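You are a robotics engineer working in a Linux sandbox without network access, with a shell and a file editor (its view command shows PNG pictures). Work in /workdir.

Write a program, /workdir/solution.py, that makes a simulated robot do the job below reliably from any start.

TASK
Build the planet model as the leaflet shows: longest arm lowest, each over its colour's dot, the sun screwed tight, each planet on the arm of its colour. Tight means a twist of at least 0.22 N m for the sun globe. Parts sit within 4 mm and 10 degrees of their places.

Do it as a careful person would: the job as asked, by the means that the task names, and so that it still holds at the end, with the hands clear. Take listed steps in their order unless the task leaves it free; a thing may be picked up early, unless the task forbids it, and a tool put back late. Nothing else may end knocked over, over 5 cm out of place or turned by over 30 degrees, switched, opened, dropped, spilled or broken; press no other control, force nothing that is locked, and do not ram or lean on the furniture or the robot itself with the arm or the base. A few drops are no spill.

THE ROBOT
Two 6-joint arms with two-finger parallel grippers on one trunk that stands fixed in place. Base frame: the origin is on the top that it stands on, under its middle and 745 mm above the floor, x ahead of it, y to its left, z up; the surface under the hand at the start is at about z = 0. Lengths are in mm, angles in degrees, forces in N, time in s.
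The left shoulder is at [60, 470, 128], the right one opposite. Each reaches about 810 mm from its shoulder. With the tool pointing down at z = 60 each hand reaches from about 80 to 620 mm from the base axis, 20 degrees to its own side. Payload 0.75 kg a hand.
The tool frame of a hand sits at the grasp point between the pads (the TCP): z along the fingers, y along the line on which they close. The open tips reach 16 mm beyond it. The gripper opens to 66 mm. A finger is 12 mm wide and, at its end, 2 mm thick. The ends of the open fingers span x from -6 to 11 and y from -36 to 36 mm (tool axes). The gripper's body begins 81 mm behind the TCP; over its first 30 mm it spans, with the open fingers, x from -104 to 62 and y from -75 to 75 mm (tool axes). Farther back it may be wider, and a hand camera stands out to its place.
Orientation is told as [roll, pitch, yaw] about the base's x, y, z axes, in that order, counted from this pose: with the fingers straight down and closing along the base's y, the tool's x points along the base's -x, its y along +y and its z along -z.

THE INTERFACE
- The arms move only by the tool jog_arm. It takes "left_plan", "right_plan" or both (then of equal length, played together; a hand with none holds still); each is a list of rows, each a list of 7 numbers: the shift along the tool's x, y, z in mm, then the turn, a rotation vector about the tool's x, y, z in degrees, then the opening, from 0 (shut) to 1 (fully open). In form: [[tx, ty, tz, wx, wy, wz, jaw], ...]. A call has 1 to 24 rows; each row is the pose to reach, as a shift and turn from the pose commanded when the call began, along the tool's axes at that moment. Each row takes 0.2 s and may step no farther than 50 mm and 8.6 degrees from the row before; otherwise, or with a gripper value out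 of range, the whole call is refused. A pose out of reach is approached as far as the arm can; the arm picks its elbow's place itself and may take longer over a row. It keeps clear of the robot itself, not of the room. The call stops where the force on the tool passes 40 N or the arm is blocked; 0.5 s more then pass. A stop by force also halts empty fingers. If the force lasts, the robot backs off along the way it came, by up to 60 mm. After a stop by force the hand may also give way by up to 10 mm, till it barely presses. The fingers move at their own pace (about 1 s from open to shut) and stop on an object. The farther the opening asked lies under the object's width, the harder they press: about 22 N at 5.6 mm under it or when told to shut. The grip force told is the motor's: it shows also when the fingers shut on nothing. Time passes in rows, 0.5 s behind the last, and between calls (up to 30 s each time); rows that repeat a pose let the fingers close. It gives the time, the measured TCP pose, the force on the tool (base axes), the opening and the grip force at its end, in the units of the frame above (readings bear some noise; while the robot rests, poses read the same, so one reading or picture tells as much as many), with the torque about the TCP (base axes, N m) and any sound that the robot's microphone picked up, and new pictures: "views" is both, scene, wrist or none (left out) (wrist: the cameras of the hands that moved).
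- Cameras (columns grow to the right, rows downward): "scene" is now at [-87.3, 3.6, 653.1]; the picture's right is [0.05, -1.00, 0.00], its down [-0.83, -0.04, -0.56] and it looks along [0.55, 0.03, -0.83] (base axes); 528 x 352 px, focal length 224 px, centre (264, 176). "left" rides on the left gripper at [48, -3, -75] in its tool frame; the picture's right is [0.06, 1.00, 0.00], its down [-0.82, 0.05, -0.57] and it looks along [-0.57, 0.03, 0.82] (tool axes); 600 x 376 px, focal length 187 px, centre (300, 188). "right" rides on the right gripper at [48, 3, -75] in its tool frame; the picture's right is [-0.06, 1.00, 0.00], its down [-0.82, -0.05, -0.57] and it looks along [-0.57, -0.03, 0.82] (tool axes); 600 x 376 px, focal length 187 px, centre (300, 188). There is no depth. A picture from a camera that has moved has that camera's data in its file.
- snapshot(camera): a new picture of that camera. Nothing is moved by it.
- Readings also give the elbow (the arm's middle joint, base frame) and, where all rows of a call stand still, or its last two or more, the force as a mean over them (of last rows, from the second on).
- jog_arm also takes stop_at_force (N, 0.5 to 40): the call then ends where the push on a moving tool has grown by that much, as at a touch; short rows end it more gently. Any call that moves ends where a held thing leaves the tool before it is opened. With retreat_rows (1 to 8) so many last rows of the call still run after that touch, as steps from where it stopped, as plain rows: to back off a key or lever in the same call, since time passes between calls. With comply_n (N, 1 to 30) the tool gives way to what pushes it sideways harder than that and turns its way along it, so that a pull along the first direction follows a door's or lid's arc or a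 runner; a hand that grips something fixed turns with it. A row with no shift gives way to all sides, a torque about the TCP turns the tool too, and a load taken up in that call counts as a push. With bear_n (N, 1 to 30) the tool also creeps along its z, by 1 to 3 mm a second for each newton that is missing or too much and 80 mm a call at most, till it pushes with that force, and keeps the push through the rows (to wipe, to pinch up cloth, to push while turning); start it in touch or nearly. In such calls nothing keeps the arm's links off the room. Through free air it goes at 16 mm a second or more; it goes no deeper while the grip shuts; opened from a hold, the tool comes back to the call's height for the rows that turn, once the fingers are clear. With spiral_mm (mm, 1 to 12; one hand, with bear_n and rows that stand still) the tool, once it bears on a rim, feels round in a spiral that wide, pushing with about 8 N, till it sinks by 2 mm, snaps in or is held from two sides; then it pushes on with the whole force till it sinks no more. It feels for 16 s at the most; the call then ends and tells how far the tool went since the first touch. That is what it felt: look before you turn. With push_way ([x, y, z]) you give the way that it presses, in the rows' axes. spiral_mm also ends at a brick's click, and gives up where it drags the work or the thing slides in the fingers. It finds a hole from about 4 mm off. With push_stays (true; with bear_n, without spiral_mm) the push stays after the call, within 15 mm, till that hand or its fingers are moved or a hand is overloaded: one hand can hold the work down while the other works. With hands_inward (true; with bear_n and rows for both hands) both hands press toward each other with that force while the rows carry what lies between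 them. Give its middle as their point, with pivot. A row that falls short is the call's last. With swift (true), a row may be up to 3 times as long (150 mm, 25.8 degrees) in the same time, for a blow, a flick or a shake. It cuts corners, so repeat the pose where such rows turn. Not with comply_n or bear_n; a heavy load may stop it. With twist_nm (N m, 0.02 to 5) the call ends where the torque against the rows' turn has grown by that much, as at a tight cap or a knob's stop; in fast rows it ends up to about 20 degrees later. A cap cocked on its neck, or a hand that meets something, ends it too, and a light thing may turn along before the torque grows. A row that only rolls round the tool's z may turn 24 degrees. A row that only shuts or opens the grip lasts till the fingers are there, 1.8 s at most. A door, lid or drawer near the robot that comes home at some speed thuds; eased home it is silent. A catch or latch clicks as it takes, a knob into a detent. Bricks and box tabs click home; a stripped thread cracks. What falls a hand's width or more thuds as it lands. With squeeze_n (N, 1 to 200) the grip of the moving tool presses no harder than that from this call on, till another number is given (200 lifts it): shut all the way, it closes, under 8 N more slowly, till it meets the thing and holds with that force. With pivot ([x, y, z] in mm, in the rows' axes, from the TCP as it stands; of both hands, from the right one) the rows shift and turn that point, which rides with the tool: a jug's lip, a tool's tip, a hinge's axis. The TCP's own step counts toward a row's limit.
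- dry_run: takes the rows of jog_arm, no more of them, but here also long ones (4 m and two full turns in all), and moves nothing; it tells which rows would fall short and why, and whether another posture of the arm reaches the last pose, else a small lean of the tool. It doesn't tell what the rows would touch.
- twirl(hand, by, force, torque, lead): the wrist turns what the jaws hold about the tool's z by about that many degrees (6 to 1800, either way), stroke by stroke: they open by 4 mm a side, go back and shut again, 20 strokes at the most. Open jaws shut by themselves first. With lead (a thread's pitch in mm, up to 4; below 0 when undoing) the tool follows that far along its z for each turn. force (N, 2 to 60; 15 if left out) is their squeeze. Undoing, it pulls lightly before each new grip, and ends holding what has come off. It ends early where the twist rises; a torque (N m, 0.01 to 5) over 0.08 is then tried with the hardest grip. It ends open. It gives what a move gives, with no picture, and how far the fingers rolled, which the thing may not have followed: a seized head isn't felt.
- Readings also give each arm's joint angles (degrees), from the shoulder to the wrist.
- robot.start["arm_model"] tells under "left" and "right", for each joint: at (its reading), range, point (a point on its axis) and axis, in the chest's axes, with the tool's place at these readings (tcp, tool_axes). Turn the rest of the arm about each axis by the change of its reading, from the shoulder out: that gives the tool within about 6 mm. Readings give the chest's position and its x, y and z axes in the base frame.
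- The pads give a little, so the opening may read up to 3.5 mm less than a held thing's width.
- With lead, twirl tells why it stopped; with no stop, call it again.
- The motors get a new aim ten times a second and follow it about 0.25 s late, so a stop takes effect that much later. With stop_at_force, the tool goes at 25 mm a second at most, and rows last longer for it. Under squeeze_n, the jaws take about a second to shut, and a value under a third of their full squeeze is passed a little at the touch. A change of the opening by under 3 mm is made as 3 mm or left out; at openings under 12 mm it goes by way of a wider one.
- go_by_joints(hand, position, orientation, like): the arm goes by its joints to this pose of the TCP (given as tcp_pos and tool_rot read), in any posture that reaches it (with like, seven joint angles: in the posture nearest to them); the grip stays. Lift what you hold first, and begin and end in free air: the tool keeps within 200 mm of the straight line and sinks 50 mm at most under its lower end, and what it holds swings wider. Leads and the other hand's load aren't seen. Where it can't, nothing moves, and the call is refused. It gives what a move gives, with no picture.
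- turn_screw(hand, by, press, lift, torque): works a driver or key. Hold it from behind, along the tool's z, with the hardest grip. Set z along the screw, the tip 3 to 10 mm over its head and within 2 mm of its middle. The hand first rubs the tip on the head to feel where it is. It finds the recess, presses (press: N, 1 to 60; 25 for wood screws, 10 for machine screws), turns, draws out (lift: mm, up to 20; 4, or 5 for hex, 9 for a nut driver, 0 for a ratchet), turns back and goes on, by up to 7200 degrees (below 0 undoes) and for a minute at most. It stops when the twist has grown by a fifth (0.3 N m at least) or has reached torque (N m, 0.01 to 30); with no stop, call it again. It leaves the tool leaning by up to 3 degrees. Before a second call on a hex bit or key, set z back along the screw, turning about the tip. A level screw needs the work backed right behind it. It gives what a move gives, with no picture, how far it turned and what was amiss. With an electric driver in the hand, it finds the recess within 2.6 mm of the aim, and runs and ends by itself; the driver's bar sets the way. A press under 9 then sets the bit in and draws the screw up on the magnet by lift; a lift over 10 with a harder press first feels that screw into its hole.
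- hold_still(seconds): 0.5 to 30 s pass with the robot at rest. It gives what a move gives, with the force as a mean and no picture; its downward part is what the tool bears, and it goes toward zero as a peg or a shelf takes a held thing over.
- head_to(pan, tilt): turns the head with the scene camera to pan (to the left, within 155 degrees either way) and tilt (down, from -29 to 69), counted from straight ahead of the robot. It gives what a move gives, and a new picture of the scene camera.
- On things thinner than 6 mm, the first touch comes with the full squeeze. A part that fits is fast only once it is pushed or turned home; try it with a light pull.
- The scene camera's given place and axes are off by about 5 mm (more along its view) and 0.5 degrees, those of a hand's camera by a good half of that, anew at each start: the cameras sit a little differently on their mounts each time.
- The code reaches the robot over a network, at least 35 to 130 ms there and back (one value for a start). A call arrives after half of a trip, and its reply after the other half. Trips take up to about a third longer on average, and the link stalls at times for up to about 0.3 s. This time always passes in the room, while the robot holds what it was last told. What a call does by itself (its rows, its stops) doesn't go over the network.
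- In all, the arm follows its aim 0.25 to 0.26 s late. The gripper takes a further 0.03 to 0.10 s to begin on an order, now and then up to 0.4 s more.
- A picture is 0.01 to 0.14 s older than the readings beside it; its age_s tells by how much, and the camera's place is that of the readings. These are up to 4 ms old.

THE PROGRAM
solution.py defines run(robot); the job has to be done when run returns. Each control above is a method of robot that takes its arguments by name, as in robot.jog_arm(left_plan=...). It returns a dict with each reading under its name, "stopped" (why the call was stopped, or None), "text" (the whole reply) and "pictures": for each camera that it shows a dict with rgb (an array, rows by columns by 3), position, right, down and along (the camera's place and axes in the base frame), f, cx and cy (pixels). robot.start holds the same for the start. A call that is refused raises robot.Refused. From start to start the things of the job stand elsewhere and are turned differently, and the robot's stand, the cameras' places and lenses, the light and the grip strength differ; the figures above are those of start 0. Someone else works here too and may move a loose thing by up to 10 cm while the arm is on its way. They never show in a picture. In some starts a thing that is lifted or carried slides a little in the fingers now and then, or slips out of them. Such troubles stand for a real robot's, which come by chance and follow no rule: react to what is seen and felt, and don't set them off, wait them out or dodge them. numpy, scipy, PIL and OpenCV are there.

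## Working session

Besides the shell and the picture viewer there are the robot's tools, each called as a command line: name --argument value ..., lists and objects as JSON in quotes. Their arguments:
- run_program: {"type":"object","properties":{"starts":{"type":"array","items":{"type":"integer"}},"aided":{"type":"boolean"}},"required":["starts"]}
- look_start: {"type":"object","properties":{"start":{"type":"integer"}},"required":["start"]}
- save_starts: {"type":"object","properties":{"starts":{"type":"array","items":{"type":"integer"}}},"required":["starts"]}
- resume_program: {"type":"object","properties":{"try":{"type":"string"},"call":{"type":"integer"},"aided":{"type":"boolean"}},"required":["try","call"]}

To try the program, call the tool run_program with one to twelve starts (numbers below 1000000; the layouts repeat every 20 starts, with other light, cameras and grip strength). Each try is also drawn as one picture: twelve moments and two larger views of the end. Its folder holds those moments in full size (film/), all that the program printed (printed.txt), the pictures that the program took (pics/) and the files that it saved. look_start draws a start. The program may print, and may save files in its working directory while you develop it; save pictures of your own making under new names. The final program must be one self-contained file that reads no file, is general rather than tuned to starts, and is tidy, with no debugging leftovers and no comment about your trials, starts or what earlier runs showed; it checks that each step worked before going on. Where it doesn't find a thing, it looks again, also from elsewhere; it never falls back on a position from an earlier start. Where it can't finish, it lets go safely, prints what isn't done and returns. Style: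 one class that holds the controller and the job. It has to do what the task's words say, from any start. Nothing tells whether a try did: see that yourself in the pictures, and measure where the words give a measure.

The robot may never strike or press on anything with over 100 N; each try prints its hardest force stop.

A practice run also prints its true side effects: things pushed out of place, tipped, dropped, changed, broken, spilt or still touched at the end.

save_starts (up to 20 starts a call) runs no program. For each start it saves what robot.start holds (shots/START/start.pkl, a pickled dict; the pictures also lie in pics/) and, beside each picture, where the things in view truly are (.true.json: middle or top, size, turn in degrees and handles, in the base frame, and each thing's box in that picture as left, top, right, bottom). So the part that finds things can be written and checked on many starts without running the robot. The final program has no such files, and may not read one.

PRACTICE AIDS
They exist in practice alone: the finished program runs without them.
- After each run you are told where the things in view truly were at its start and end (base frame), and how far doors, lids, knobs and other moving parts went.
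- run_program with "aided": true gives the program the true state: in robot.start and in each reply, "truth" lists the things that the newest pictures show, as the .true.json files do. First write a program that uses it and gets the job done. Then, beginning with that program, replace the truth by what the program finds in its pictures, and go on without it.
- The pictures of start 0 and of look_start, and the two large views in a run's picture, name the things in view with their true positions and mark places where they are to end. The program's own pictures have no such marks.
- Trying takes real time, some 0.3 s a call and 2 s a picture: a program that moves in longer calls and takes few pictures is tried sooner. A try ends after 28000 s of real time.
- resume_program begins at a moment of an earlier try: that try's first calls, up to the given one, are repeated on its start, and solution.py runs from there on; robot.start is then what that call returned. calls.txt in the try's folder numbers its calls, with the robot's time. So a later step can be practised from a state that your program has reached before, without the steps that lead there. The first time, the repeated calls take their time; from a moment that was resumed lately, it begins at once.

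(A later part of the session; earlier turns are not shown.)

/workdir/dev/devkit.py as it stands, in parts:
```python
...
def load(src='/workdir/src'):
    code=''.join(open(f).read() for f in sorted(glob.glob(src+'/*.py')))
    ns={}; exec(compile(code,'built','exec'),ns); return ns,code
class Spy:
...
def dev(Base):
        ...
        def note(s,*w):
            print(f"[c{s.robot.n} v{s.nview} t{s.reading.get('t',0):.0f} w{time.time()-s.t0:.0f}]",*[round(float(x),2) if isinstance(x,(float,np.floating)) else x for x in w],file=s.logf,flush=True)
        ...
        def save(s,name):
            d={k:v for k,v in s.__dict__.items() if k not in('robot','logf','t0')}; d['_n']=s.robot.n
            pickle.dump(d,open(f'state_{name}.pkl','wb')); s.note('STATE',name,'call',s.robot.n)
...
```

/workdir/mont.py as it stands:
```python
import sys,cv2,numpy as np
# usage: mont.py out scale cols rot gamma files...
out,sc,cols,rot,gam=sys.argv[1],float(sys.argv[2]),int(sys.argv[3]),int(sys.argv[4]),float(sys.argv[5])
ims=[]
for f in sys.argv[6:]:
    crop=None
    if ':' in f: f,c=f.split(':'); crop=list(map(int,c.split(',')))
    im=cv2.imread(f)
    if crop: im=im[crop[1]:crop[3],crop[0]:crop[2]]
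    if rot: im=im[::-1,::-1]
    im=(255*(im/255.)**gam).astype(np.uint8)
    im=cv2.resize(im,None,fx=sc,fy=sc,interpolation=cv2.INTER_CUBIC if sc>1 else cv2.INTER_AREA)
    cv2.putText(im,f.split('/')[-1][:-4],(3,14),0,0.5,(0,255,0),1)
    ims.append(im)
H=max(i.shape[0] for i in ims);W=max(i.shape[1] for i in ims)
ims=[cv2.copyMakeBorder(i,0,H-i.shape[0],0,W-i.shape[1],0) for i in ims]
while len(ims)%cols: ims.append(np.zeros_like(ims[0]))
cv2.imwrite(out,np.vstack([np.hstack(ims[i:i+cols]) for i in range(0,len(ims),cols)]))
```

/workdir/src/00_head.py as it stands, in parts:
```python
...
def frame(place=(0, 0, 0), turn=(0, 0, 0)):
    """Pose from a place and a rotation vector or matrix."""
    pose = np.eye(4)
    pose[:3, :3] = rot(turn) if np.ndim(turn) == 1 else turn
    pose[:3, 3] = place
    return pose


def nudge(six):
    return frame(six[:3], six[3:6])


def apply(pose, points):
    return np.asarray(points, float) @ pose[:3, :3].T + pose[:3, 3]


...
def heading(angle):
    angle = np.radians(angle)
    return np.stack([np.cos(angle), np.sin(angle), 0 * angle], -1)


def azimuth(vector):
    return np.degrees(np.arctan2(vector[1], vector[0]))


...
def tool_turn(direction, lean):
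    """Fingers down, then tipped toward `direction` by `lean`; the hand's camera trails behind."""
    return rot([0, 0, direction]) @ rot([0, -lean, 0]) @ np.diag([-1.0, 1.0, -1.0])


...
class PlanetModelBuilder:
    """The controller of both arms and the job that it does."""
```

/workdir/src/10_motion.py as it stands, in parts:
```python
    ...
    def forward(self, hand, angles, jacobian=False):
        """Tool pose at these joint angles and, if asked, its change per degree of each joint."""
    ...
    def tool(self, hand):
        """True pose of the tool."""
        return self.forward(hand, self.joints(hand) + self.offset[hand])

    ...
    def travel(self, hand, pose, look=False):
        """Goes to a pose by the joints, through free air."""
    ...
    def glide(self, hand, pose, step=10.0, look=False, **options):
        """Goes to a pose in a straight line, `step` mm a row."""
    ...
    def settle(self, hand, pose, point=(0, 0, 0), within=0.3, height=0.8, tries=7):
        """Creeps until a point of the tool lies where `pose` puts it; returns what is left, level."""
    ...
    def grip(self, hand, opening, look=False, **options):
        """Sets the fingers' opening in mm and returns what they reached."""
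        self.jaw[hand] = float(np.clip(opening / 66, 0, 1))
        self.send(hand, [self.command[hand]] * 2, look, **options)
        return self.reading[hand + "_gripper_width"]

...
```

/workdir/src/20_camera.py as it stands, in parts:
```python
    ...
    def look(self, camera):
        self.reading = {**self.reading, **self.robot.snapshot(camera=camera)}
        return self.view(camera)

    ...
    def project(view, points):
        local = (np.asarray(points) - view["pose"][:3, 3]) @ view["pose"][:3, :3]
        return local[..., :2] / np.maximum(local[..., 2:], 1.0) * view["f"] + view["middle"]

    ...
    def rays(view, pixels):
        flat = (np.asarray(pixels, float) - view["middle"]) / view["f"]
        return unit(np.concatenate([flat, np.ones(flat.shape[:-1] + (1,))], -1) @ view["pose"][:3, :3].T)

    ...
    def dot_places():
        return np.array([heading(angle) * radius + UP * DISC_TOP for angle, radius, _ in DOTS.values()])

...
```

View /workdir/start0/pics/000_scene.png

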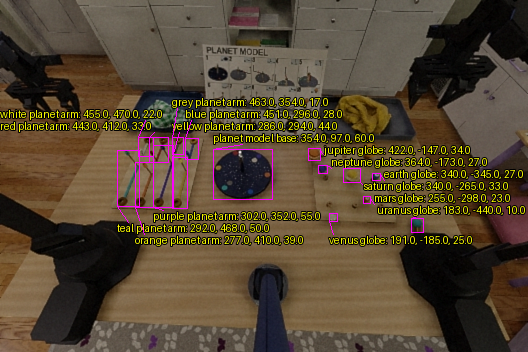

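```bash
cd /workdir && ls runs/* | head -80; ls runs/003_start0/pics | head -50; python3 -c "
import json
d=json.load(open('shots/1/pics/000_scene.true.json')) if __import__('os').path.exists('shots/1/pics/000_scene.true.json') else None
print(d)
"; ls shots/1 shots/1/pics
```

```text
runs/002_start1:
pics

runs/003_start0:
calls.txt
film
film.png
pics
printed.txt
solution.py

runs/004_start0:
calls.txt
film
film.png
log.pkl
pics
printed.txt
solution.py

runs/004_start5:
calls.txt
film
film.png
log.pkl
pics
printed.txt
solution.py

runs/005_start1:
calls.txt
film
film.png
log.pkl
pics
printed.txt
solution.py

runs/005_start13:
calls.txt
film
film.png
log.pkl
pics
printed.txt
solution.py

runs/005_start5:
calls.txt
film
film.png
log.pkl
pics
printed.txt
solution.py

runs/005_start9:
calls.txt
film
film.png
log.pkl
pics
printed.txt
solution.py

runs/006_start1:
calls.txt
film
film.png
log.txt
pics
printed.txt
solution.py
state_cal.pkl
v

runs/006_start17:
calls.txt
film
film.png
000_left.json
000_left.png
000_right.json
000_right.png
000_scene.json
000_scene.png
002_left.json
002_left.png
003_left.json
003_left.png
006_left.json
006_left.png
009_left.json
009_left.png
010_left.json
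010_left.png
013_left.json
013_left.png
014_left.json
014_left.png
015_left.json
015_left.png
018_right.json
018_right.png
020_right.json
020_right.png
021_right.json
021_right.png
022_right.json
022_right.png
024_right.json
024_right.png
{'time_s': 0.0, 'things': [{'name': 'planet model base', 'centre': [284.0, 14.0, 60.0], 'size': [200.0, 200.0, 119.0], 'yaw': -110.0, 'tilt': 0, 'foot_top_z': [0.0, 119.0], 'box': [224, 157, 283, 210]}, {'name': 'purple planet arm', 'centre': [270.0, 298.0, 55.0], 'size': [174.0, 28.0, 95.0], 'yaw': -2.0, 'tilt': 0, 'foot_top_z': [8.0, 103.0], 'box': [158, 151, 175, 214]}, {'name': 'neptune globe', 'centre': [445.0, -184.0, 19.0], 'size': [27.0, 25.0, 39.0], 'yaw': -119.0, 'tilt': 0, 'foot_top_z': [0.0, 39.0], 'box': [301, 137, 309, 146]}, {'name': 'teal planet arm', 'centre': [266.0, 414.0, 50.0], 'size': [158.0, 28.0, 84.0], 'yaw': -2.0, 'tilt': 0, 'foot_top_z': [8.0, 92.0], 'box': [121, 157, 141, 214]}, {'name': 'uranus globe', 'centre': [195.0, -232.0, 18.0], 'size': [28.0, 26.0, 40.0], 'yaw': 29.0, 'tilt': 49, 'foot_top_z': [-8.0, 43.0], 'box': [326, 195, 335, 208]}, {'name': 'yellow planet arm', 'centre': [252.0, 241.0, 44.0], 'size': [142.0, 28.0, 72.0], 'yaw': -2.0, 'tilt': 0, 'foot_top_z': [8.0, 81.0], 'box': [177, 163, 190, 213]}, {'name': 'saturn globe', 'centre': [340.0, -315.0, 33.0], 'size': [54.0, 54.0, 45.0], 'yaw': 180.0, 'tilt': 0, 'foot_top_z': [10.0, 55.0], 'box': [339, 154, 355, 167]}, {'name': 'orange planet arm', 'centre': [248.0, 357.0, 39.0], 'size': [126.0, 28.0, 61.0], 'yaw': -2.0, 'tilt': 0, 'foot_top_z': [8.0, 69.0], 'box': [139, 169, 156, 214]}, {'name': 'jupiter globe', 'centre': [459.0, -245.0, 34.0], 'size': [39.0, 37.0, 51.0], 'yaw': 70.0, 'tilt': 0, 'foot_top_z': [8.0, 59.0], 'box': [316, 130, 327, 141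]}, {'name': 'red planet arm', 'centre': [414.0, 352.0, 33.0], 'size': [110.0, 28.0, 50.0], 'yaw': 178.0, 'tilt': 0, 'foot_top_z': [8.0, 58.0], 'box': [151, 141, 168, 167]}, {'name': 'mars globe', 'centre': [238.0, -357.0, 23.0], 'size': [18.0, 17.0, 30.0], 'yaw': 170.0, 'tilt': 0, 'foot_top_z': [8.0, 38.0], 'box': [363, 184, 370, 190]}, {'name': 'blue planet arm', 'centre': [417.0, 236.0, 28.0], 'size': [97.0, 28.0, 39.0], 'yaw': 178.0, 'tilt': 0, 'foot_top_z': [8.0, 47.0], 'box': [187, 141, 199, 164]}, {'name': 'earth globe', 'centre': [386.0, -219.0, 25.0], 'size': [23.0, 22.0, 35.0], 'yaw': -158.0, 'tilt': 0, 'foot_top_z': [8.0, 43.0], 'box': [314, 149, 321, 156]}, {'name': 'white planet arm', 'centre': [429.0, 409.0, 22.0], 'size': [84.0, 28.0, 28.0], 'yaw': 178.0, 'tilt': 0, 'foot_top_z': [8.0, 36.0], 'box': [139, 142, 153, 161]}, {'name': 'venus globe', 'centre': [291.0, -371.0, 25.0], 'size': [22.0, 21.0, 34.0], 'yaw': -154.0, 'tilt': 0, 'foot_top_z': [8.0, 42.0], 'box': [363, 169, 370, 177]}, {'name': 'grey planet arm', 'centre': [432.0, 293.0, 17.0], 'size': [71.0, 28.0, 17.0], 'yaw': 178.0, 'tilt': 0, 'foot_top_z': [8.0, 25.0], 'box': [174, 141, 184, 158]}]}
shots/1:
pics
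start.pkl

shots/1/pics:
000_left.json
000_left.png
000_left.true.json
000_right.json
000_right.png
000_right.true.json
000_scene.json
000_scene.png
000_scene.true.json
```

```bash
cd /workdir && python3 mont.py tmp/m1.png 1 3 1 0.7 runs/003_start0/pics/{009_left,010_left,013_left,014_left,015_left,018_right,020_right,021_right,022_right}.png
```

```text
(no output)
```

View /workdir/tmp/m1.png

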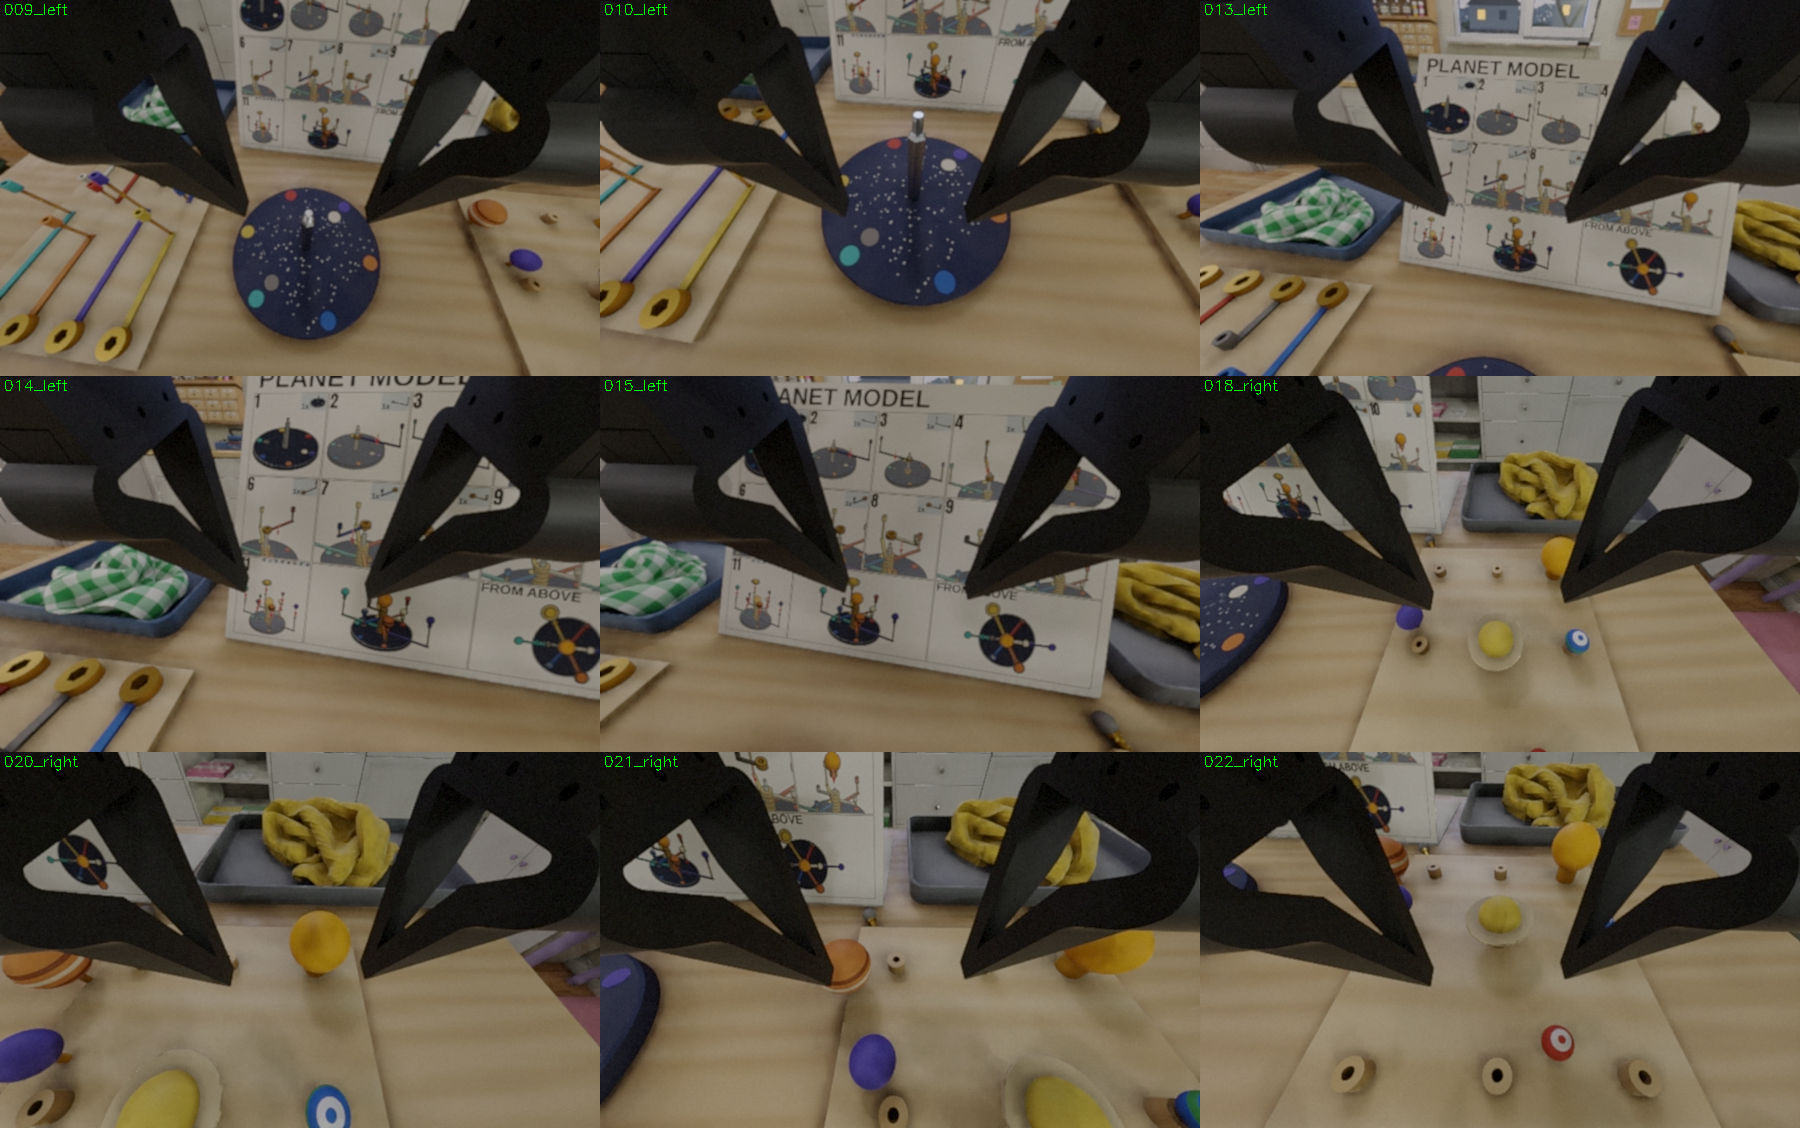

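```bash
cd /workdir && cat runs/006_start1/solution.py | head -30; tail -5 runs/006_start1/log.txt; cat > dev/pin.py <<'E'
import numpy as np
from scipy.optimize import least_squares
def pin(c,ns,T):
    """dev only: refit the calibration with the base pinned to its true place"""
    globals().update({k:ns[k] for k in ('frame','nudge','apply','azimuth','SHOULDER')})
    for h in SHOULDER:
        S=[s for s in c.sightings if s['camera']==h]
        if not S: continue
        spread=np.r_[1.5,.7,.7,2.5,2.5,2.5,3,3,3,.35,.35,.35,.05,.05,5]
        def m(v):
            B=frame([T['centre'][0]+v[12],T['centre'][1]+v[13],0],[0,0,T['yaw']+v[14]]); o=[v/spread*.25]
            for s in S:
                P=c.forward(h,s['angles']+v[:6])@c.mount[h]@nudge(v[6:12])
                o.append((c.project({**s,'pose':P},apply(B,c.dot_places()[s['dots']]))-s['pixels']).ravel())
            return np.concatenate(o)
        f=least_squares(m,np.r_[c.offset[h],c.mount_error[h],0,0,0],loss='soft_l1',f_scale=.5,x_scale=spread)
        c.offset[h],c.mount_error[h]=f.x[:6],f.x[6:12]
        c.base=frame([T['centre'][0]+f.x[12],T['centre'][1]+f.x[13],0],[0,0,T['yaw']+f.x[14]])
        c.note('pinned',h,f.x,np.median(abs(f.fun[15:])))
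E
cat > solution.py <<'E'
import sys; sys.path.insert(0,'/workdir/dev')
import devkit; ns,_=devkit.load(); globals().update(ns)
import pickle, pin
def run(robot):
    c=devkit.dev(PlanetModelBuilder)(robot,'/workdir/runs/006_start1/state_cal.pkl')
    T=c.T0; c.note(list(T)[:3])
    pin.pin(c,ns,T['planet model base'])
    h='left'; t=T['purple planet arm']
    hub=np.r_[t['centre'][:2],0]-heading(t['yaw'])*(87-14)
    R=tool_turn(t['yaw'],0)
    c.travel(h,frame(hub+UP*150,R),look=True)
    c.grip(h,44)
    c.glide(h,frame(hub+UP*60,R),look=True)
    c.glide(h,frame(hub+UP*29,R),step=6); c.settle(h,frame(hub+UP*27,R),within=1,tries=3)
    c.note('at',c.tool(h)[:3,3],hub); c.look(h)
    w=c.grip(h,0,look=True); c.note('width',w,c.reading['left_grasp_force'],c.reading['left_force'])
    c.glide(h,frame(hub+UP*170,R),step=15,look=True); c.note(c.reading['left_gripper_width'],c.reading['left_force'])
    c.save('held')
    B=c.base; R=tool_turn(azimuth(B[:3,0]),0)
    v=c.travel(h,frame(B[:3,3]+UP*170,R),look=True)
    c.glide(h,frame(B[:3,3]+UP*145,R),step=6,look=True)
    c.save('over')
E
```

```text
import sys; sys.path.insert(0,'/workdir/dev')
import devkit; ns,_=devkit.load(); globals().update(ns)
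def run(robot):
    c=devkit.dev(PlanetModelBuilder)(robot)
    for h in SHOULDER: c.take_command(h)
    v=c.look('scene'); c.note(c.reading.keys()); T0={t['name'].split()[0]:t for t in c.reading['truth']}
    c.base=c.search_base(v,[310,40],200); c.note(c.base[:3,3],azimuth(c.base[:3,0]))
    for h in ('right','left'):
        c.calibrate(h); c.park(h)
    c.T0=T0; c.save('cal')
    h='left'; rng=np.random.default_rng(0)
    for i in range(12):
        P=frame(c.base[:3,3]+UP*170+rng.normal(0,8,3),tool_turn(-55+rng.normal(0,5),15))
        c.travel(h,P) if i==0 else c.glide(h,P,4)
        e0=c.tool(h)[:3,3]-P[:3,3]; n=c.robot.n
        c.settle(h,P); c.note('settle',e0,c.tool(h)[:3,3]-P[:3,3],rotvec(inv(P)@c.tool(h)),c.robot.n-n)
        P=frame([0,0,-20])@P; c.glide(h,P,2); c.note('   down',c.tool(h)[:3,3]-P[:3,3])
    c.note(c.drag[h])
[c108 v17 t187 w175]    down [ 0.11  1.89 -1.65]
[c109 v17 t190 w178] settle [0.06 0.16 0.02] [0.06 0.16 0.02] [ 0.11 -0.09 -0.11] 0
[c110 v17 t193 w180]    down [-0.5   1.51 -2.17]
[c110 v17 t193 w180] [[-0.03 -0.07  0.09  0.04  0.04  0.02]
 [-0.05 -0.39  0.23 -0.16 -0.05  0.11]]
```

resume_program --try "006_start1" --call 22 --aided true

```text
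start 1: the program crashed; ended at 70 s after 0 calls; force stops 0; side effects: none; picture: runs/008_start1/film.png
truly, at the start (base frame, mm): planet model base middle [284.0, 14.0, 60.0], turned -110.0 degrees; purple planet arm middle [270.0, 298.0, 55.0], turned -2.0 degrees; neptune globe middle [445.0, -184.0, 19.0], turned -119.0 degrees; teal planet arm middle [266.0, 414.0, 50.0], turned -2.0 degrees; uranus globe middle [195.0, -232.0, 18.0], turned 29.0 degrees; yellow planet arm middle [252.0, 241.0, 44.0], turned -2.0 degrees; saturn globe middle [340.0, -315.0, 33.0], turned 180.0 degrees; orange planet arm middle [248.0, 357.0, 39.0], turned -2.0 degrees; jupiter globe middle [459.0, -245.0, 34.0], turned 70.0 degrees; red planet arm middle [414.0, 352.0, 33.0], turned 178.0 degrees; mars globe middle [238.0, -357.0, 23.0], turned 170.0 degrees; blue planet arm middle [417.0, 236.0, 28.0], turned 178.0 degrees; earth globe middle [386.0, -219.0, 25.0], turned -158.0 degrees; white planet arm middle [429.0, 409.0, 22.0], turned 178.0 degrees; venus globe middle [291.0, -371.0, 25.0], turned -154.0 degrees; grey planet arm middle [432.0, 293.0, 17.0], turned 178.0 degrees
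truly, at the end (base frame, mm): planet model base middle [284.0, 14.0, 60.0], turned -110.0 degrees; purple planet arm middle [270.0, 298.0, 55.0], turned -2.0 degrees; neptune globe middle [445.0, -184.0, 19.0], turned -119.0 degrees; teal planet arm middle [266.0, 414.0, 50.0], turned -2.0 degrees; uranus globe middle [195.0, -232.0, 18.0], turned 29.0 degrees; yellow planet arm middle [252.0, 241.0, 44.0], turned -2.0 degrees; saturn globe middle [340.0, -315.0, 33.0], turned 180.0 degrees; orange planet arm middle [248.0, 357.0, 39.0], turned -2.0 degrees; jupiter globe middle [459.0, -245.0, 34.0], turned 70.0 degrees; red planet arm middle [414.0, 352.0, 33.0], turned 178.0 degrees; mars globe middle [238.0, -357.0, 23.0], turned 170.0 degrees; blue planet arm middle [417.0, 236.0, 28.0], turned 178.0 degrees; earth globe middle [386.0, -219.0, 25.0], turned -158.0 degrees; white planet arm middle [429.0, 409.0, 22.0], turned 178.0 degrees; venus globe middle [291.0, -371.0, 25.0], turned -154.0 degrees; grey planet arm middle [432.0, 293.0, 17.0], turned 178.0 degrees
Traceback (most recent call last):
  File "solution.py", line 7, in run
    pin.pin(c,ns,T['planet model base'])
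                 ~^^^^^^^^^^^^^^^^^^^^^
KeyError: 'planet model base'
```

```bash
cd /workdir && sed -i "s/T\['planet model base'\]/T['planet']/; s/T\['purple planet arm'\]/T['purple']/" solution.py && grep -n "T\[" solution.py
```

```text
7:    pin.pin(c,ns,T['planet'])
8:    h='left'; t=T['purple']
```

resume_program --try "006_start1" --call 22 --aided true

```text
start 1: the program ran to its end; ended at 93 s after 10 calls; force stops 0; side effects: planet arm0 is still touched; picture: runs/009_start1/film.png
truly, at the start (base frame, mm): planet model base middle [284.0, 14.0, 60.0], turned -110.0 degrees; purple planet arm middle [270.0, 298.0, 55.0], turned -2.0 degrees; neptune globe middle [445.0, -184.0, 19.0], turned -119.0 degrees; teal planet arm middle [266.0, 414.0, 50.0], turned -2.0 degrees; uranus globe middle [195.0, -232.0, 18.0], turned 29.0 degrees; yellow planet arm middle [252.0, 241.0, 44.0], turned -2.0 degrees; saturn globe middle [340.0, -315.0, 33.0], turned 180.0 degrees; orange planet arm middle [248.0, 357.0, 39.0], turned -2.0 degrees; jupiter globe middle [459.0, -245.0, 34.0], turned 70.0 degrees; red planet arm middle [414.0, 352.0, 33.0], turned 178.0 degrees; mars globe middle [238.0, -357.0, 23.0], turned 170.0 degrees; blue planet arm middle [417.0, 236.0, 28.0], turned 178.0 degrees; earth globe middle [386.0, -219.0, 25.0], turned -158.0 degrees; white planet arm middle [429.0, 409.0, 22.0], turned 178.0 degrees; venus globe middle [291.0, -371.0, 25.0], turned -154.0 degrees; grey planet arm middle [432.0, 293.0, 17.0], turned 178.0 degrees
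truly, at the end (base frame, mm): planet model base middle [284.0, 14.0, 60.0], turned -110.0 degrees; purple planet arm middle [258.0, -56.0, 170.0], turned -109.0 degrees; neptune globe middle [445.0, -184.0, 19.0], turned -119.0 degrees; teal planet arm middle [266.0, 414.0, 50.0], turned -2.0 degrees; uranus globe middle [195.0, -232.0, 18.0], turned 29.0 degrees; yellow planet arm middle [252.0, 241.0, 44.0], turned -2.0 degrees; saturn globe middle [340.0, -315.0, 33.0], turned 180.0 degrees; orange planet arm middle [248.0, 357.0, 39.0], turned -2.0 degrees; jupiter globe middle [459.0, -245.0, 34.0], turned 70.0 degrees; red planet arm middle [414.0, 352.0, 33.0], turned 178.0 degrees; mars globe middle [238.0, -357.0, 23.0], turned 170.0 degrees; blue planet arm middle [417.0, 236.0, 28.0], turned 178.0 degrees; earth globe middle [386.0, -219.0, 25.0], turned -158.0 degrees; white planet arm middle [429.0, 409.0, 22.0], turned 178.0 degrees; venus globe middle [291.0, -371.0, 25.0], turned -154.0 degrees; grey planet arm middle [432.0, 293.0, 17.0], turned 178.0 degrees
```

```bash
cd /workdir && cat runs/009_start1/log.txt; ls runs/009_start1/pics/*.png; python3 mont.py tmp/m1.png 2 3 1 0.7 $(for f in $(ls runs/009_start1/pics/*_left.png | tail -6); do echo $f:150,0,450,300; done)
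```

```text
[c22 v17 t70 w0] ['planet', 'purple', 'neptune']
[c22 v17 t70 w0] pinned left [-0.92 -0.14  0.39  2.35 -0.47  1.3  -1.36 -2.12  2.59 -0.43  0.13  0.08  0.01 -0.02  0.33] 0.09
[c22 v17 t70 w1] pinned right [  0.29   1.1   -0.66   2.07  -2.05  -1.14  -0.71  -2.37 -10.96  -0.87  -0.26  -0.2    0.05   0.25   1.65] 0.31
[c27 v19 t81 w12] at [196.48 299.98  27.52] [197.04 300.55   0.  ]
[c29 v21 t83 w15] width 27.4 20.0 [0.1, -0.7, 7.0]
[c30 v22 t86 w21] 27.4 [0.5, -0.2, -7.6]
[c30 v22 t86 w21] STATE held call 30
[c32 v24 t93 w31] STATE over call 32
runs/009_start1/pics/035_left.png
runs/009_start1/pics/037_left.png
runs/009_start1/pics/041_left.png
runs/009_start1/pics/042_left.png
runs/009_start1/pics/043_left.png
runs/009_start1/pics/045_left.png
runs/009_start1/pics/046_left.png
```

View /workdir/tmp/m1.png

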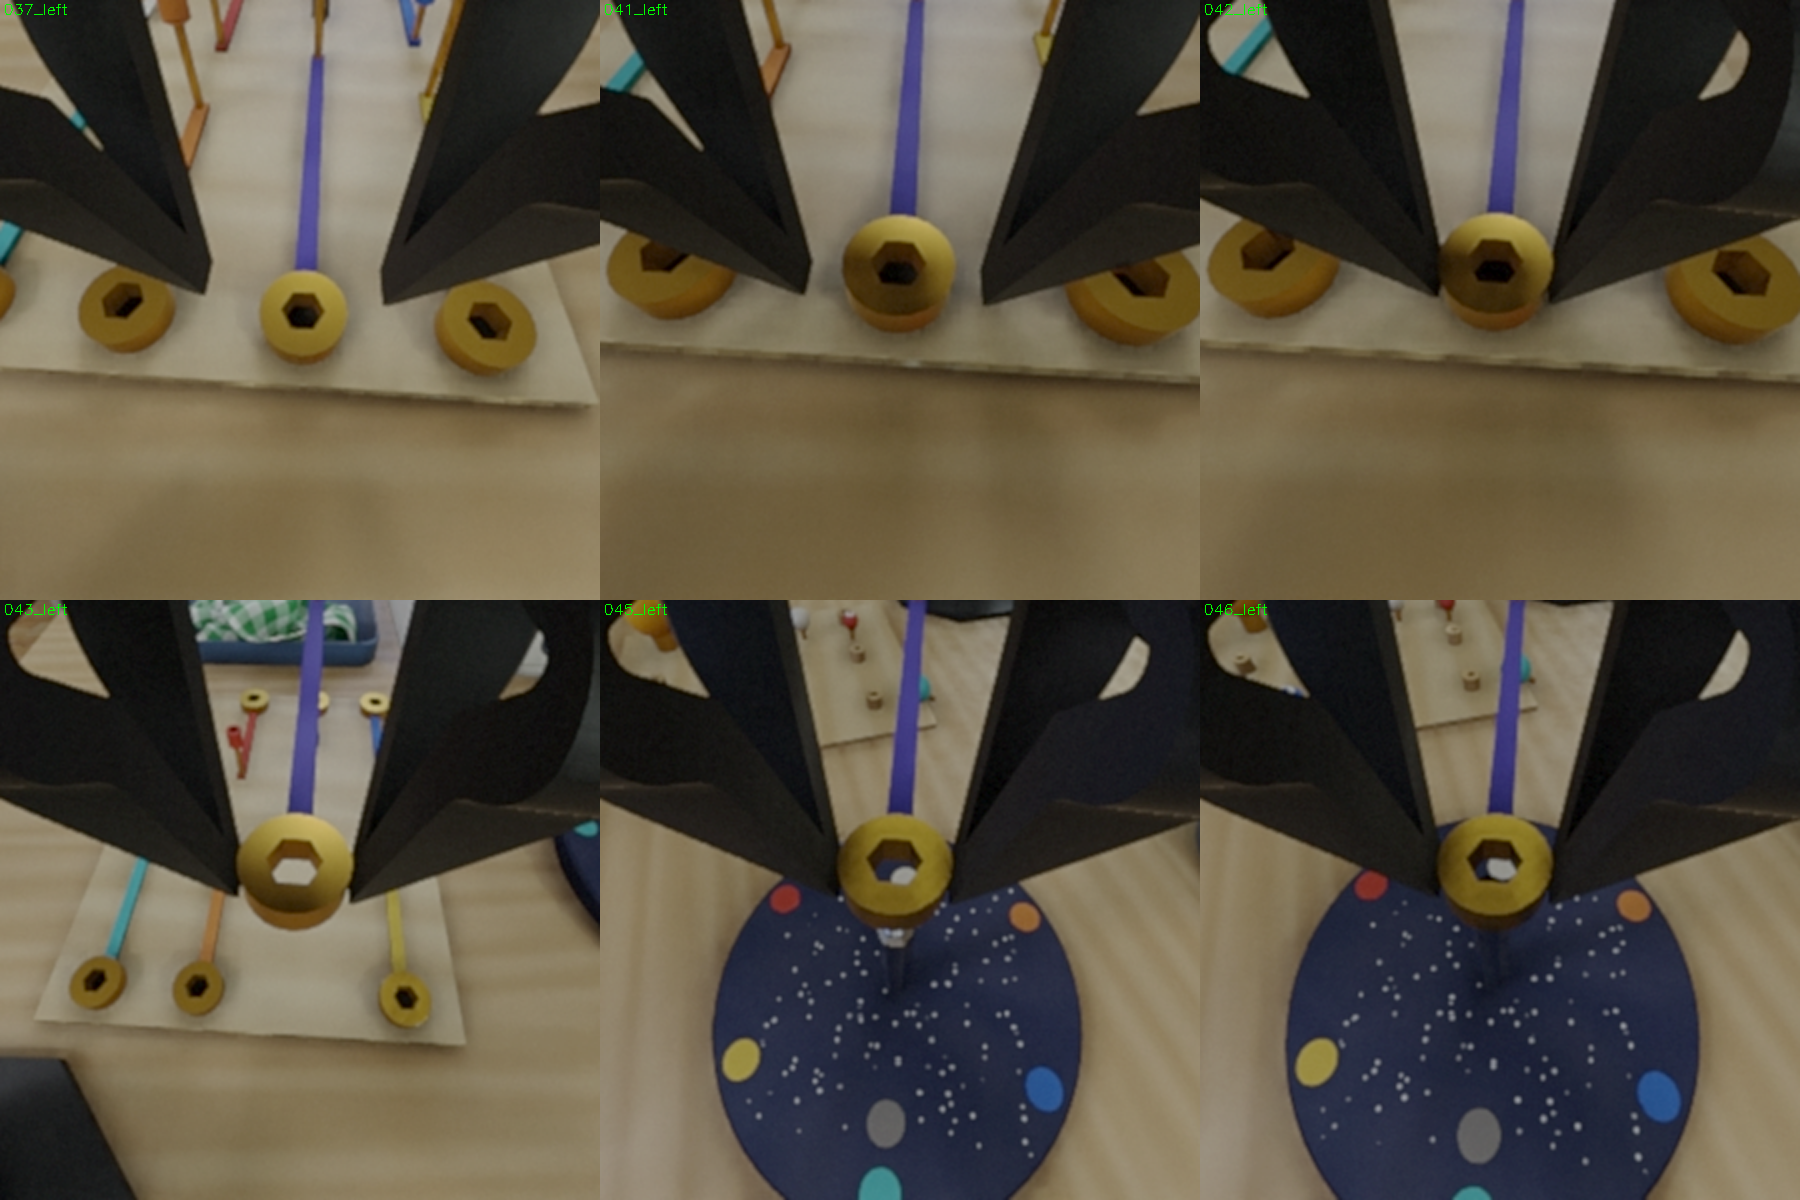

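```bash
cd /workdir && python3 mont.py tmp/m1.png 1.5 2 1 0.7 runs/009_start1/pics/{035,043}_left.png; python3 mont.py tmp/m2.png 8 2 1 0.7 runs/009_start1/pics/{042,043}_left.png:255,125,355,215; cat runs/006_start1/log.txt | head -22
```

```text
[c3 v1 t2 w3] dict_keys(['stopped', 'text', 't', 'left_tcp_pos', 'left_tool_rot', 'left_force', 'left_ft_torque', 'left_gripper_width', 'left_grasp_force', 'left_joint angles', 'left_elbow', 'right_tcp_pos', 'right_tool_rot', 'right_force', 'right_ft_torque', 'right_gripper_width', 'right_grasp_force', 'right_joint angles', 'right_elbow', 'chest position', 'chest axes', 'head pan, tilt', 'truth', 'pictures', 'taken'])
[c3 v1 t2 w3] [276.  20.   0.] -110.0
[c4 v2 t6 w7] calibration view right [234.54 -72.89 222.98] (array([293.58,  -3.72,  -7.77]), np.float64(-109.74830704385117), 6)
[c5 v3 t10 w11] calibration view right [207.97   7.75 203.9 ] (array([300.35,  -4.76,  -0.61]), np.float64(-110.14080173429788), 6)
[c6 v4 t13 w14] calibration view right [249.45  20.93 183.37] (array([297.57,  -6.22,  -1.02]), np.float64(-110.01800848794046), 7)
[c7 v5 t17 w18] calibration view right [150.56 -72.67 189.07] (array([307.13,   1.56,   3.98]), np.float64(-110.43560868198206), 8)
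[c8 v6 t20 w21] calibration view right [296.3  -18.09 174.09] (array([292.06,  -0.79,  -3.47]), np.float64(-110.01857232518837), 8)
[c9 v7 t23 w25] calibration view right [ 325.48 -153.21  189.29] (array([272.12,   0.83, -11.2 ]), np.float64(-107.89734587079212), 8)
[c10 v8 t27 w29] calibration view right [290.23 -19.16 183.37] (array([288.11,  -6.13,  -3.56]), np.float64(-110.10553743888576), 8)
[c11 v9 t30 w32] calibration view right [307.77 -58.52 203.79] (array([284.75,  -5.23,  -8.16]), np.float64(-109.52224782401923), 8)
[c11 v9 t30 w33] calibrated [0. 0. 0. 0. 0. 0. 0. 0. 0. 0. 0. 0.] [-0.24 -0.03 -0.16  2.04 -2.84 -0.83 -0.94 -1.98 -2.95  0.14 -0.17 -0.12] [290.63  17.12] -109.22 0.05
[c14 v10 t41 w43] calibration view left [244.55 108.51 223.55] (array([289.82,  20.82,   2.32]), np.float64(-111.9267672628101), 8)
[c15 v11 t44 w47] calibration view left [324.38  78.1  204.52] (array([290.23,  23.36,  -0.3 ]), np.float64(-111.92880531012256), 6)
[c16 v12 t47 w50] calibration view left [314.94  24.75 184.46] (array([290.66,  19.  ,   2.86]), np.float64(-111.46198276890937), 8)
[c17 v13 t51 w54] calibration view left [298.14 173.64 189.48] (array([281.2 ,  24.9 ,  -6.84]), np.float64(-112.71500511601623), 7)
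[c18 v14 t54 w57] calibration view left [280.61  37.7  174.81] (array([289.33,  19.6 ,   3.27]), np.float64(-111.86088577178454), 8)
[c19 v15 t58 w60] calibration view left [153.09  92.01 189.67] (array([287.11,  10.27,  11.07]), np.float64(-111.87600629377506), 7)
[c20 v16 t62 w64] calibration view left [269.74   2.65 184.52] (array([288.54,  16.82,   3.92]), np.float64(-111.47815403160052), 8)
[c21 v17 t64 w67] calibration view left [221.46  26.5  204.43] (array([290.07,  16.51,   6.02]), np.float64(-111.83284069922816), 8)
[c21 v17 t64 w69] calibrated [-1.73 -0.23  0.44  2.35 -0.55  1.17 -1.3  -2.07  3.19 -0.35  0.14  0.08] [-0.28 -0.02 -0.14  2.06 -2.81 -1.07 -1.01 -2.   -3.16  0.1  -0.18 -0.14] [290.65  16.82] -109.0 0.07
[c22 v17 t70 w73] STATE cal call 22
[c30 v17 t80 w83] settle [ 0.45 -0.05 -3.59] [ 0.31  0.62 -1.18] [-0.06  0.38 -0.05] 7
```

View /workdir/tmp/m1.png

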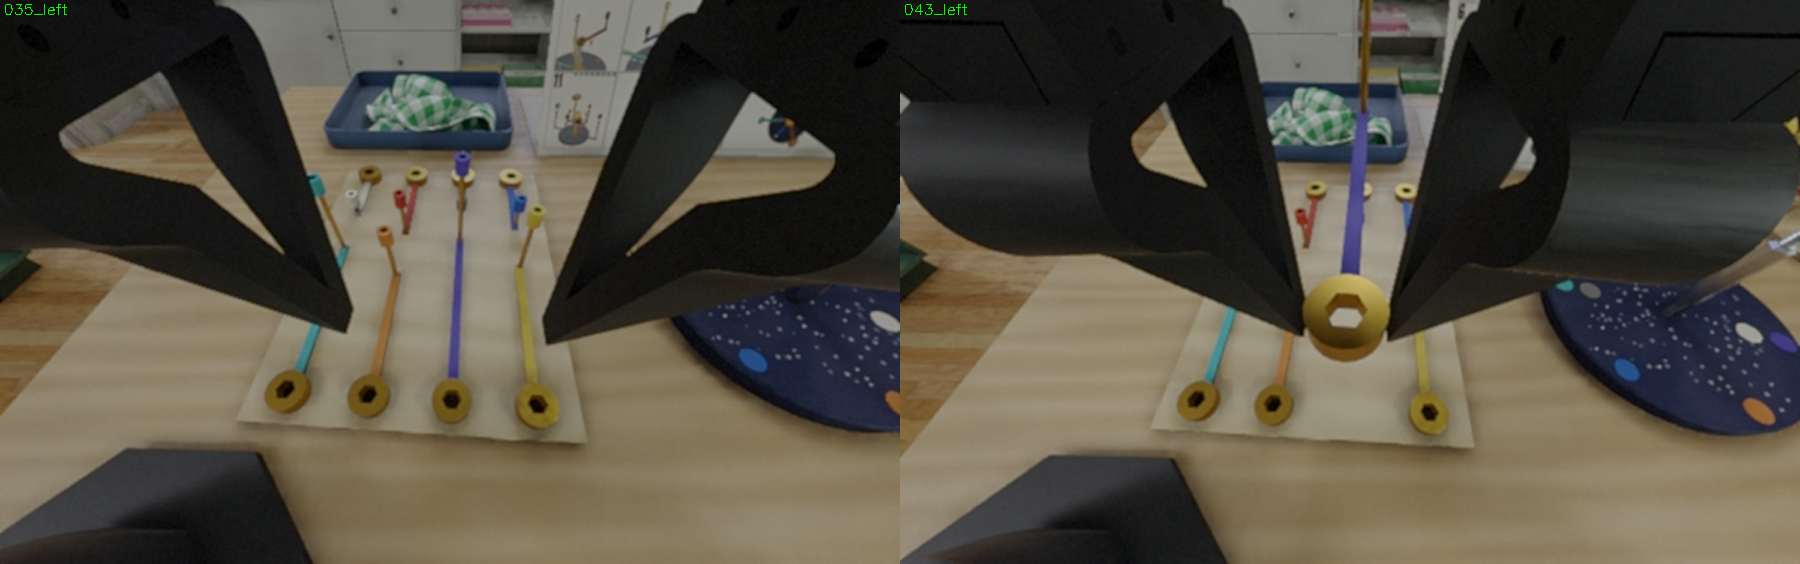

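View /workdir/tmp/m2.png

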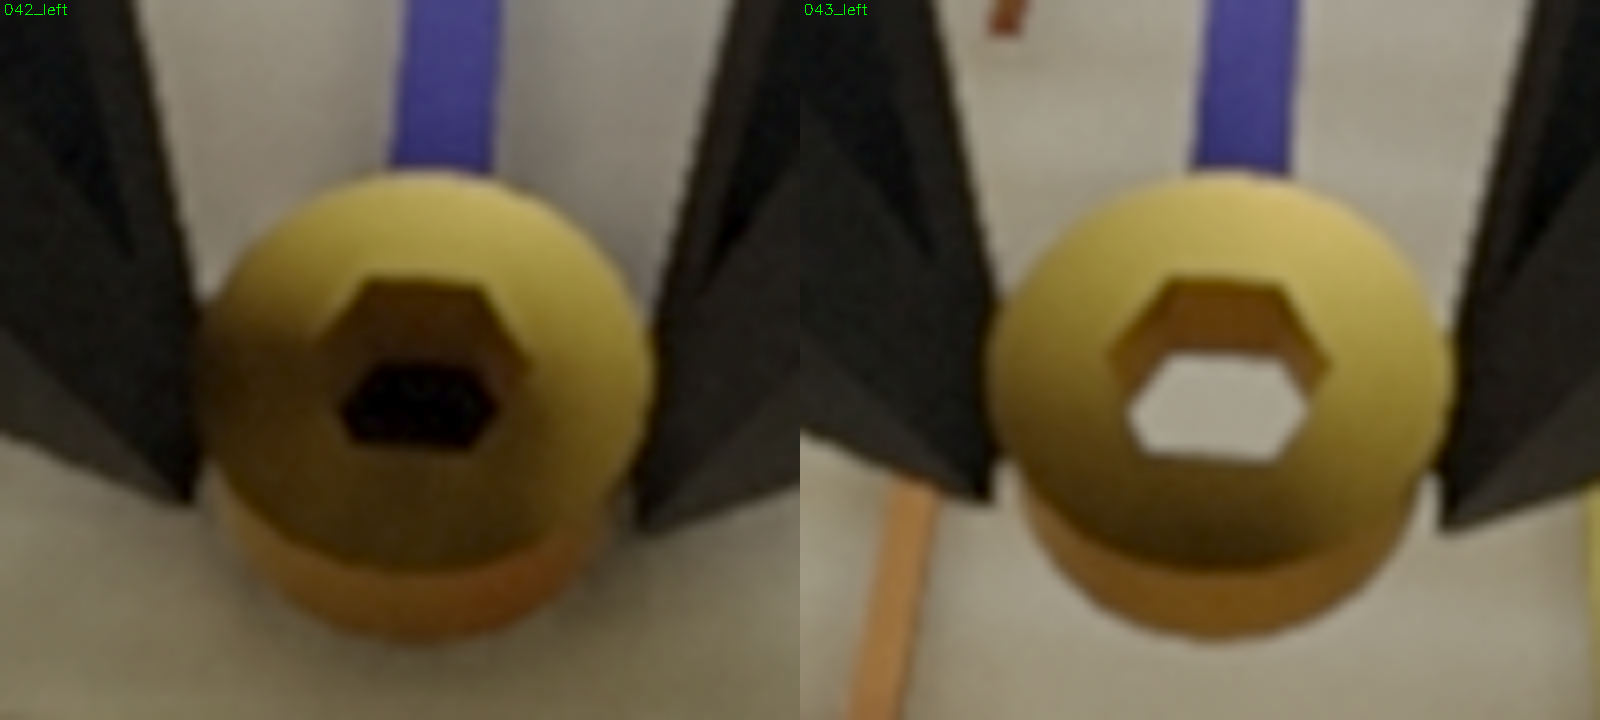

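```bash
mkdir -p /workdir/tmp && cd /workdir && cat > dev/lib.py <<'E'
import sys,pickle,glob,json
sys.path.insert(0,'/workdir/dev')
import devkit,cv2,numpy as np
ns,_=devkit.load(); globals().update(ns)
def loadv(run,n):
    v=pickle.load(open(f'/workdir/runs/{run}/v/{n:03d}.pkl','rb')); v['image']=v['image'].astype(np.float32); return v
def ctl(state=None):
    c=PlanetModelBuilder.__new__(PlanetModelBuilder)
    if state: c.__dict__.update(pickle.load(open(state,'rb')))
    return c
def show(v,pts=None,box=None,sc=6,gam=.7,rot180=True,pad=15,cols=None):
    """zoomed crop with pixel points drawn"""
    im=v['image']; H,W=im.shape[:2]
    if box is None:
        P=np.vstack(pts); P=P[np.isfinite(P).all(1)]; box=[max(0,int(P[:,0].min())-pad),max(0,int(P[:,1].min())-pad),min(W,int(P[:,0].max())+pad),min(H,int(P[:,1].max())+pad)]
    c=(255*(np.clip(im[box[1]:box[3],box[0]:box[2],::-1],0,255)/255)**gam).astype('u1')
    c=cv2.resize(c,None,fx=sc,fy=sc,interpolation=cv2.INTER_CUBIC)
    cols=cols or [(0,255,0),(0,0,255),(255,0,255),(255,255,0),(0,255,255)]
    for i,P in enumerate(pts or []):
        for p in np.reshape(P,(-1,2)):
            if np.isfinite(p).all() and abs(p).max()<5000: cv2.circle(c,tuple(np.round(((p-box[:2]+.5)*sc-.5)*16).astype(int).tolist()),16,cols[i%len(cols)],-1,cv2.LINE_AA,4)
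    return np.ascontiguousarray(c[::-1,::-1]) if rot180 and v['camera']!='scene' else c
def tile(ims,out,cols=3,maxw=1800):
    H=max(i.shape[0] for i in ims);W=max(i.shape[1] for i in ims)
    ims=[cv2.copyMakeBorder(i,0,H-i.shape[0],0,W-i.shape[1],0) for i in ims]
    while len(ims)%cols: ims.append(np.zeros_like(ims[0]))
    m=np.vstack([np.hstack(ims[i:i+cols]) for i in range(0,len(ims),cols)])
    if m.shape[1]>maxw: m=cv2.resize(m,None,fx=maxw/m.shape[1],fy=maxw/m.shape[1],interpolation=cv2.INTER_AREA)
    cv2.imwrite(out,m)
E
cat > tmp/d1.py <<'E'
import sys; sys.path.insert(0,'/workdir/dev')
from lib import *
c=ctl('/workdir/runs/009_start1/state_held.pkl')
v=loadv('009_start1',22); T=v['tool']
# manual pixels from the zoom (rotated, x8, crop 255,125..355,215)
def px(x,y): return np.array([355-x/8-.5,215-y/8-.5])
cam=inv(T)@v['pose']; print(cam)
w={**v,'pose':cam}
def onz(p,z): r=c.rays(w,p); return cam[:3,3]+r*(z-cam[2,3])/r[2]
for z in (7.4,8.4,9.4):
    L,R,F,N=[onz(px(*p),z) for p in ((188,365),(655,378),(435,171),(410,570))]
    hx=np.array([onz(px(*p),z) for p in ((372,280),(484,284),(533,366),(472,462),(349,455),(309,357))])
    print(z,norm(L-R),norm(F-N),(F+N)/2,hx.mean(0),[round(norm(hx[i]-hx[i+3]),2) for i in range(3)],'bottom',[onz(px(405,641),z+t)[0]-N[0] for t in (10,11,12)],'holebottom',[onz(px(428,352),z+t)[0]-(hx[0,0]+hx[1,0])/2 for t in (10,11,12)])
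    print('  bar w',[norm(onz(px(400,100),z+t)-onz(px(494,100),z+t)) for t in (5,7,9)])
E
python3 tmp/d1.py; python3 mont.py tmp/m2.png 8 3 1 0.6 runs/009_start1/pics/043_left.png:0,130,80,230 runs/004_start0/pics/$(ls runs/004_start0/pics | grep left.png | sed -n 3p):250,130,350,230 ; ls runs/004_start0/pics/*.png | tr '\n' ' '
```

```text
[[  0.06  -0.81  -0.58  47.18]
 [  1.     0.05   0.04  -4.58]
 [ -0.    -0.58   0.81 -71.35]
 [  0.     0.     0.     1.  ]]
7.4 28.106130784876527 27.70577705850574 [ 1.38 -0.64  7.4 ] [ 2.24 -0.48  7.4 ] [np.float64(13.96), np.float64(14.26), np.float64(13.55)] bottom [np.float64(0.4671802647310699), np.float64(0.11246090056373248), np.float64(-0.24225846360359782)] holebottom [np.float64(-0.779961509234262), np.float64(-1.3624961520354972), np.float64(-1.9450307948367325)]
  bar w [np.float64(6.833314468456067), np.float64(6.99648899734552), np.float64(7.159663526234971)]
8.4 28.463012866004835 28.05757558430058 [ 0.8  -0.59  8.4 ] [ 1.66 -0.43  8.4 ] [np.float64(14.14), np.float64(14.44), np.float64(13.72)] bottom [np.float64(0.5181534180658431), np.float64(0.16343405389851284), np.float64(-0.19128531026882456)] holebottom [np.float64(-0.715896929029725), np.float64(-1.2984315718309603), np.float64(-1.8809662146322026)]
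  bar w [np.float64(6.914901732900793), np.float64(7.0780762617902475), np.float64(7.2412507906796995)]
9.4 28.819894947133143 28.40937411009541 [ 0.22 -0.54  9.4 ] [ 1.09 -0.37  9.4 ] [np.float64(14.31), np.float64(14.62), np.float64(13.89)] bottom [np.float64(0.5691265714006306), np.float64(0.2144072072332932), np.float64(-0.1403121569340442)] holebottom [np.float64(-0.6518323488251916), np.float64(-1.234366991626434), np.float64(-1.8169016344276692)]
  bar w [np.float64(6.99648899734552), np.float64(7.159663526234971), np.float64(7.322838055124425)]
runs/004_start0/pics/000_left.png runs/004_start0/pics/000_right.png runs/004_start0/pics/000_scene.png runs/004_start0/pics/003_left.png runs/004_start0/pics/011_left.png runs/004_start0/pics/019_left.png runs/004_start0/pics/027_left.png runs/004_start0/pics/035_left.png runs/004_start0/pics/043_left.png runs/004_start0/pics/051_left.png runs/004_start0/pics/059_left.png runs/004_start0/pics/067_left.png runs/004_start0/pics/075_left.png runs/004_start0/pics/083_left.png runs/004_start0/pics/091_left.png runs/004_start0/pics/099_left.png runs/004_start0/pics/109_left.png runs/004_start0/pics/118_left.png runs/004_start0/pics/127_left.png runs/004_start0/pics/136_left.png runs/004_start0/pics/145_left.png runs/004_start0/pics/154_left.png runs/004_start0/pics/160_left.png runs/004_start0/pics/161_left.png runs/004_start0/pics/163_left.png runs/004_start0/pics/164_left.png runs/004_start0/pics/165_left.png runs/004_start0/pics/168_left.png runs/004_start0/pics/169_left.png runs/004_start0/pics/170_left.png runs/004_start0/pics/172_left.png runs/004_start0/pics/173_left.png runs/004_start0/pics/175_left.png runs/004_start0/pics/176_left.png runs/004_start0/pics/178_left.png runs/004_start0/pics/179_left.png 
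```

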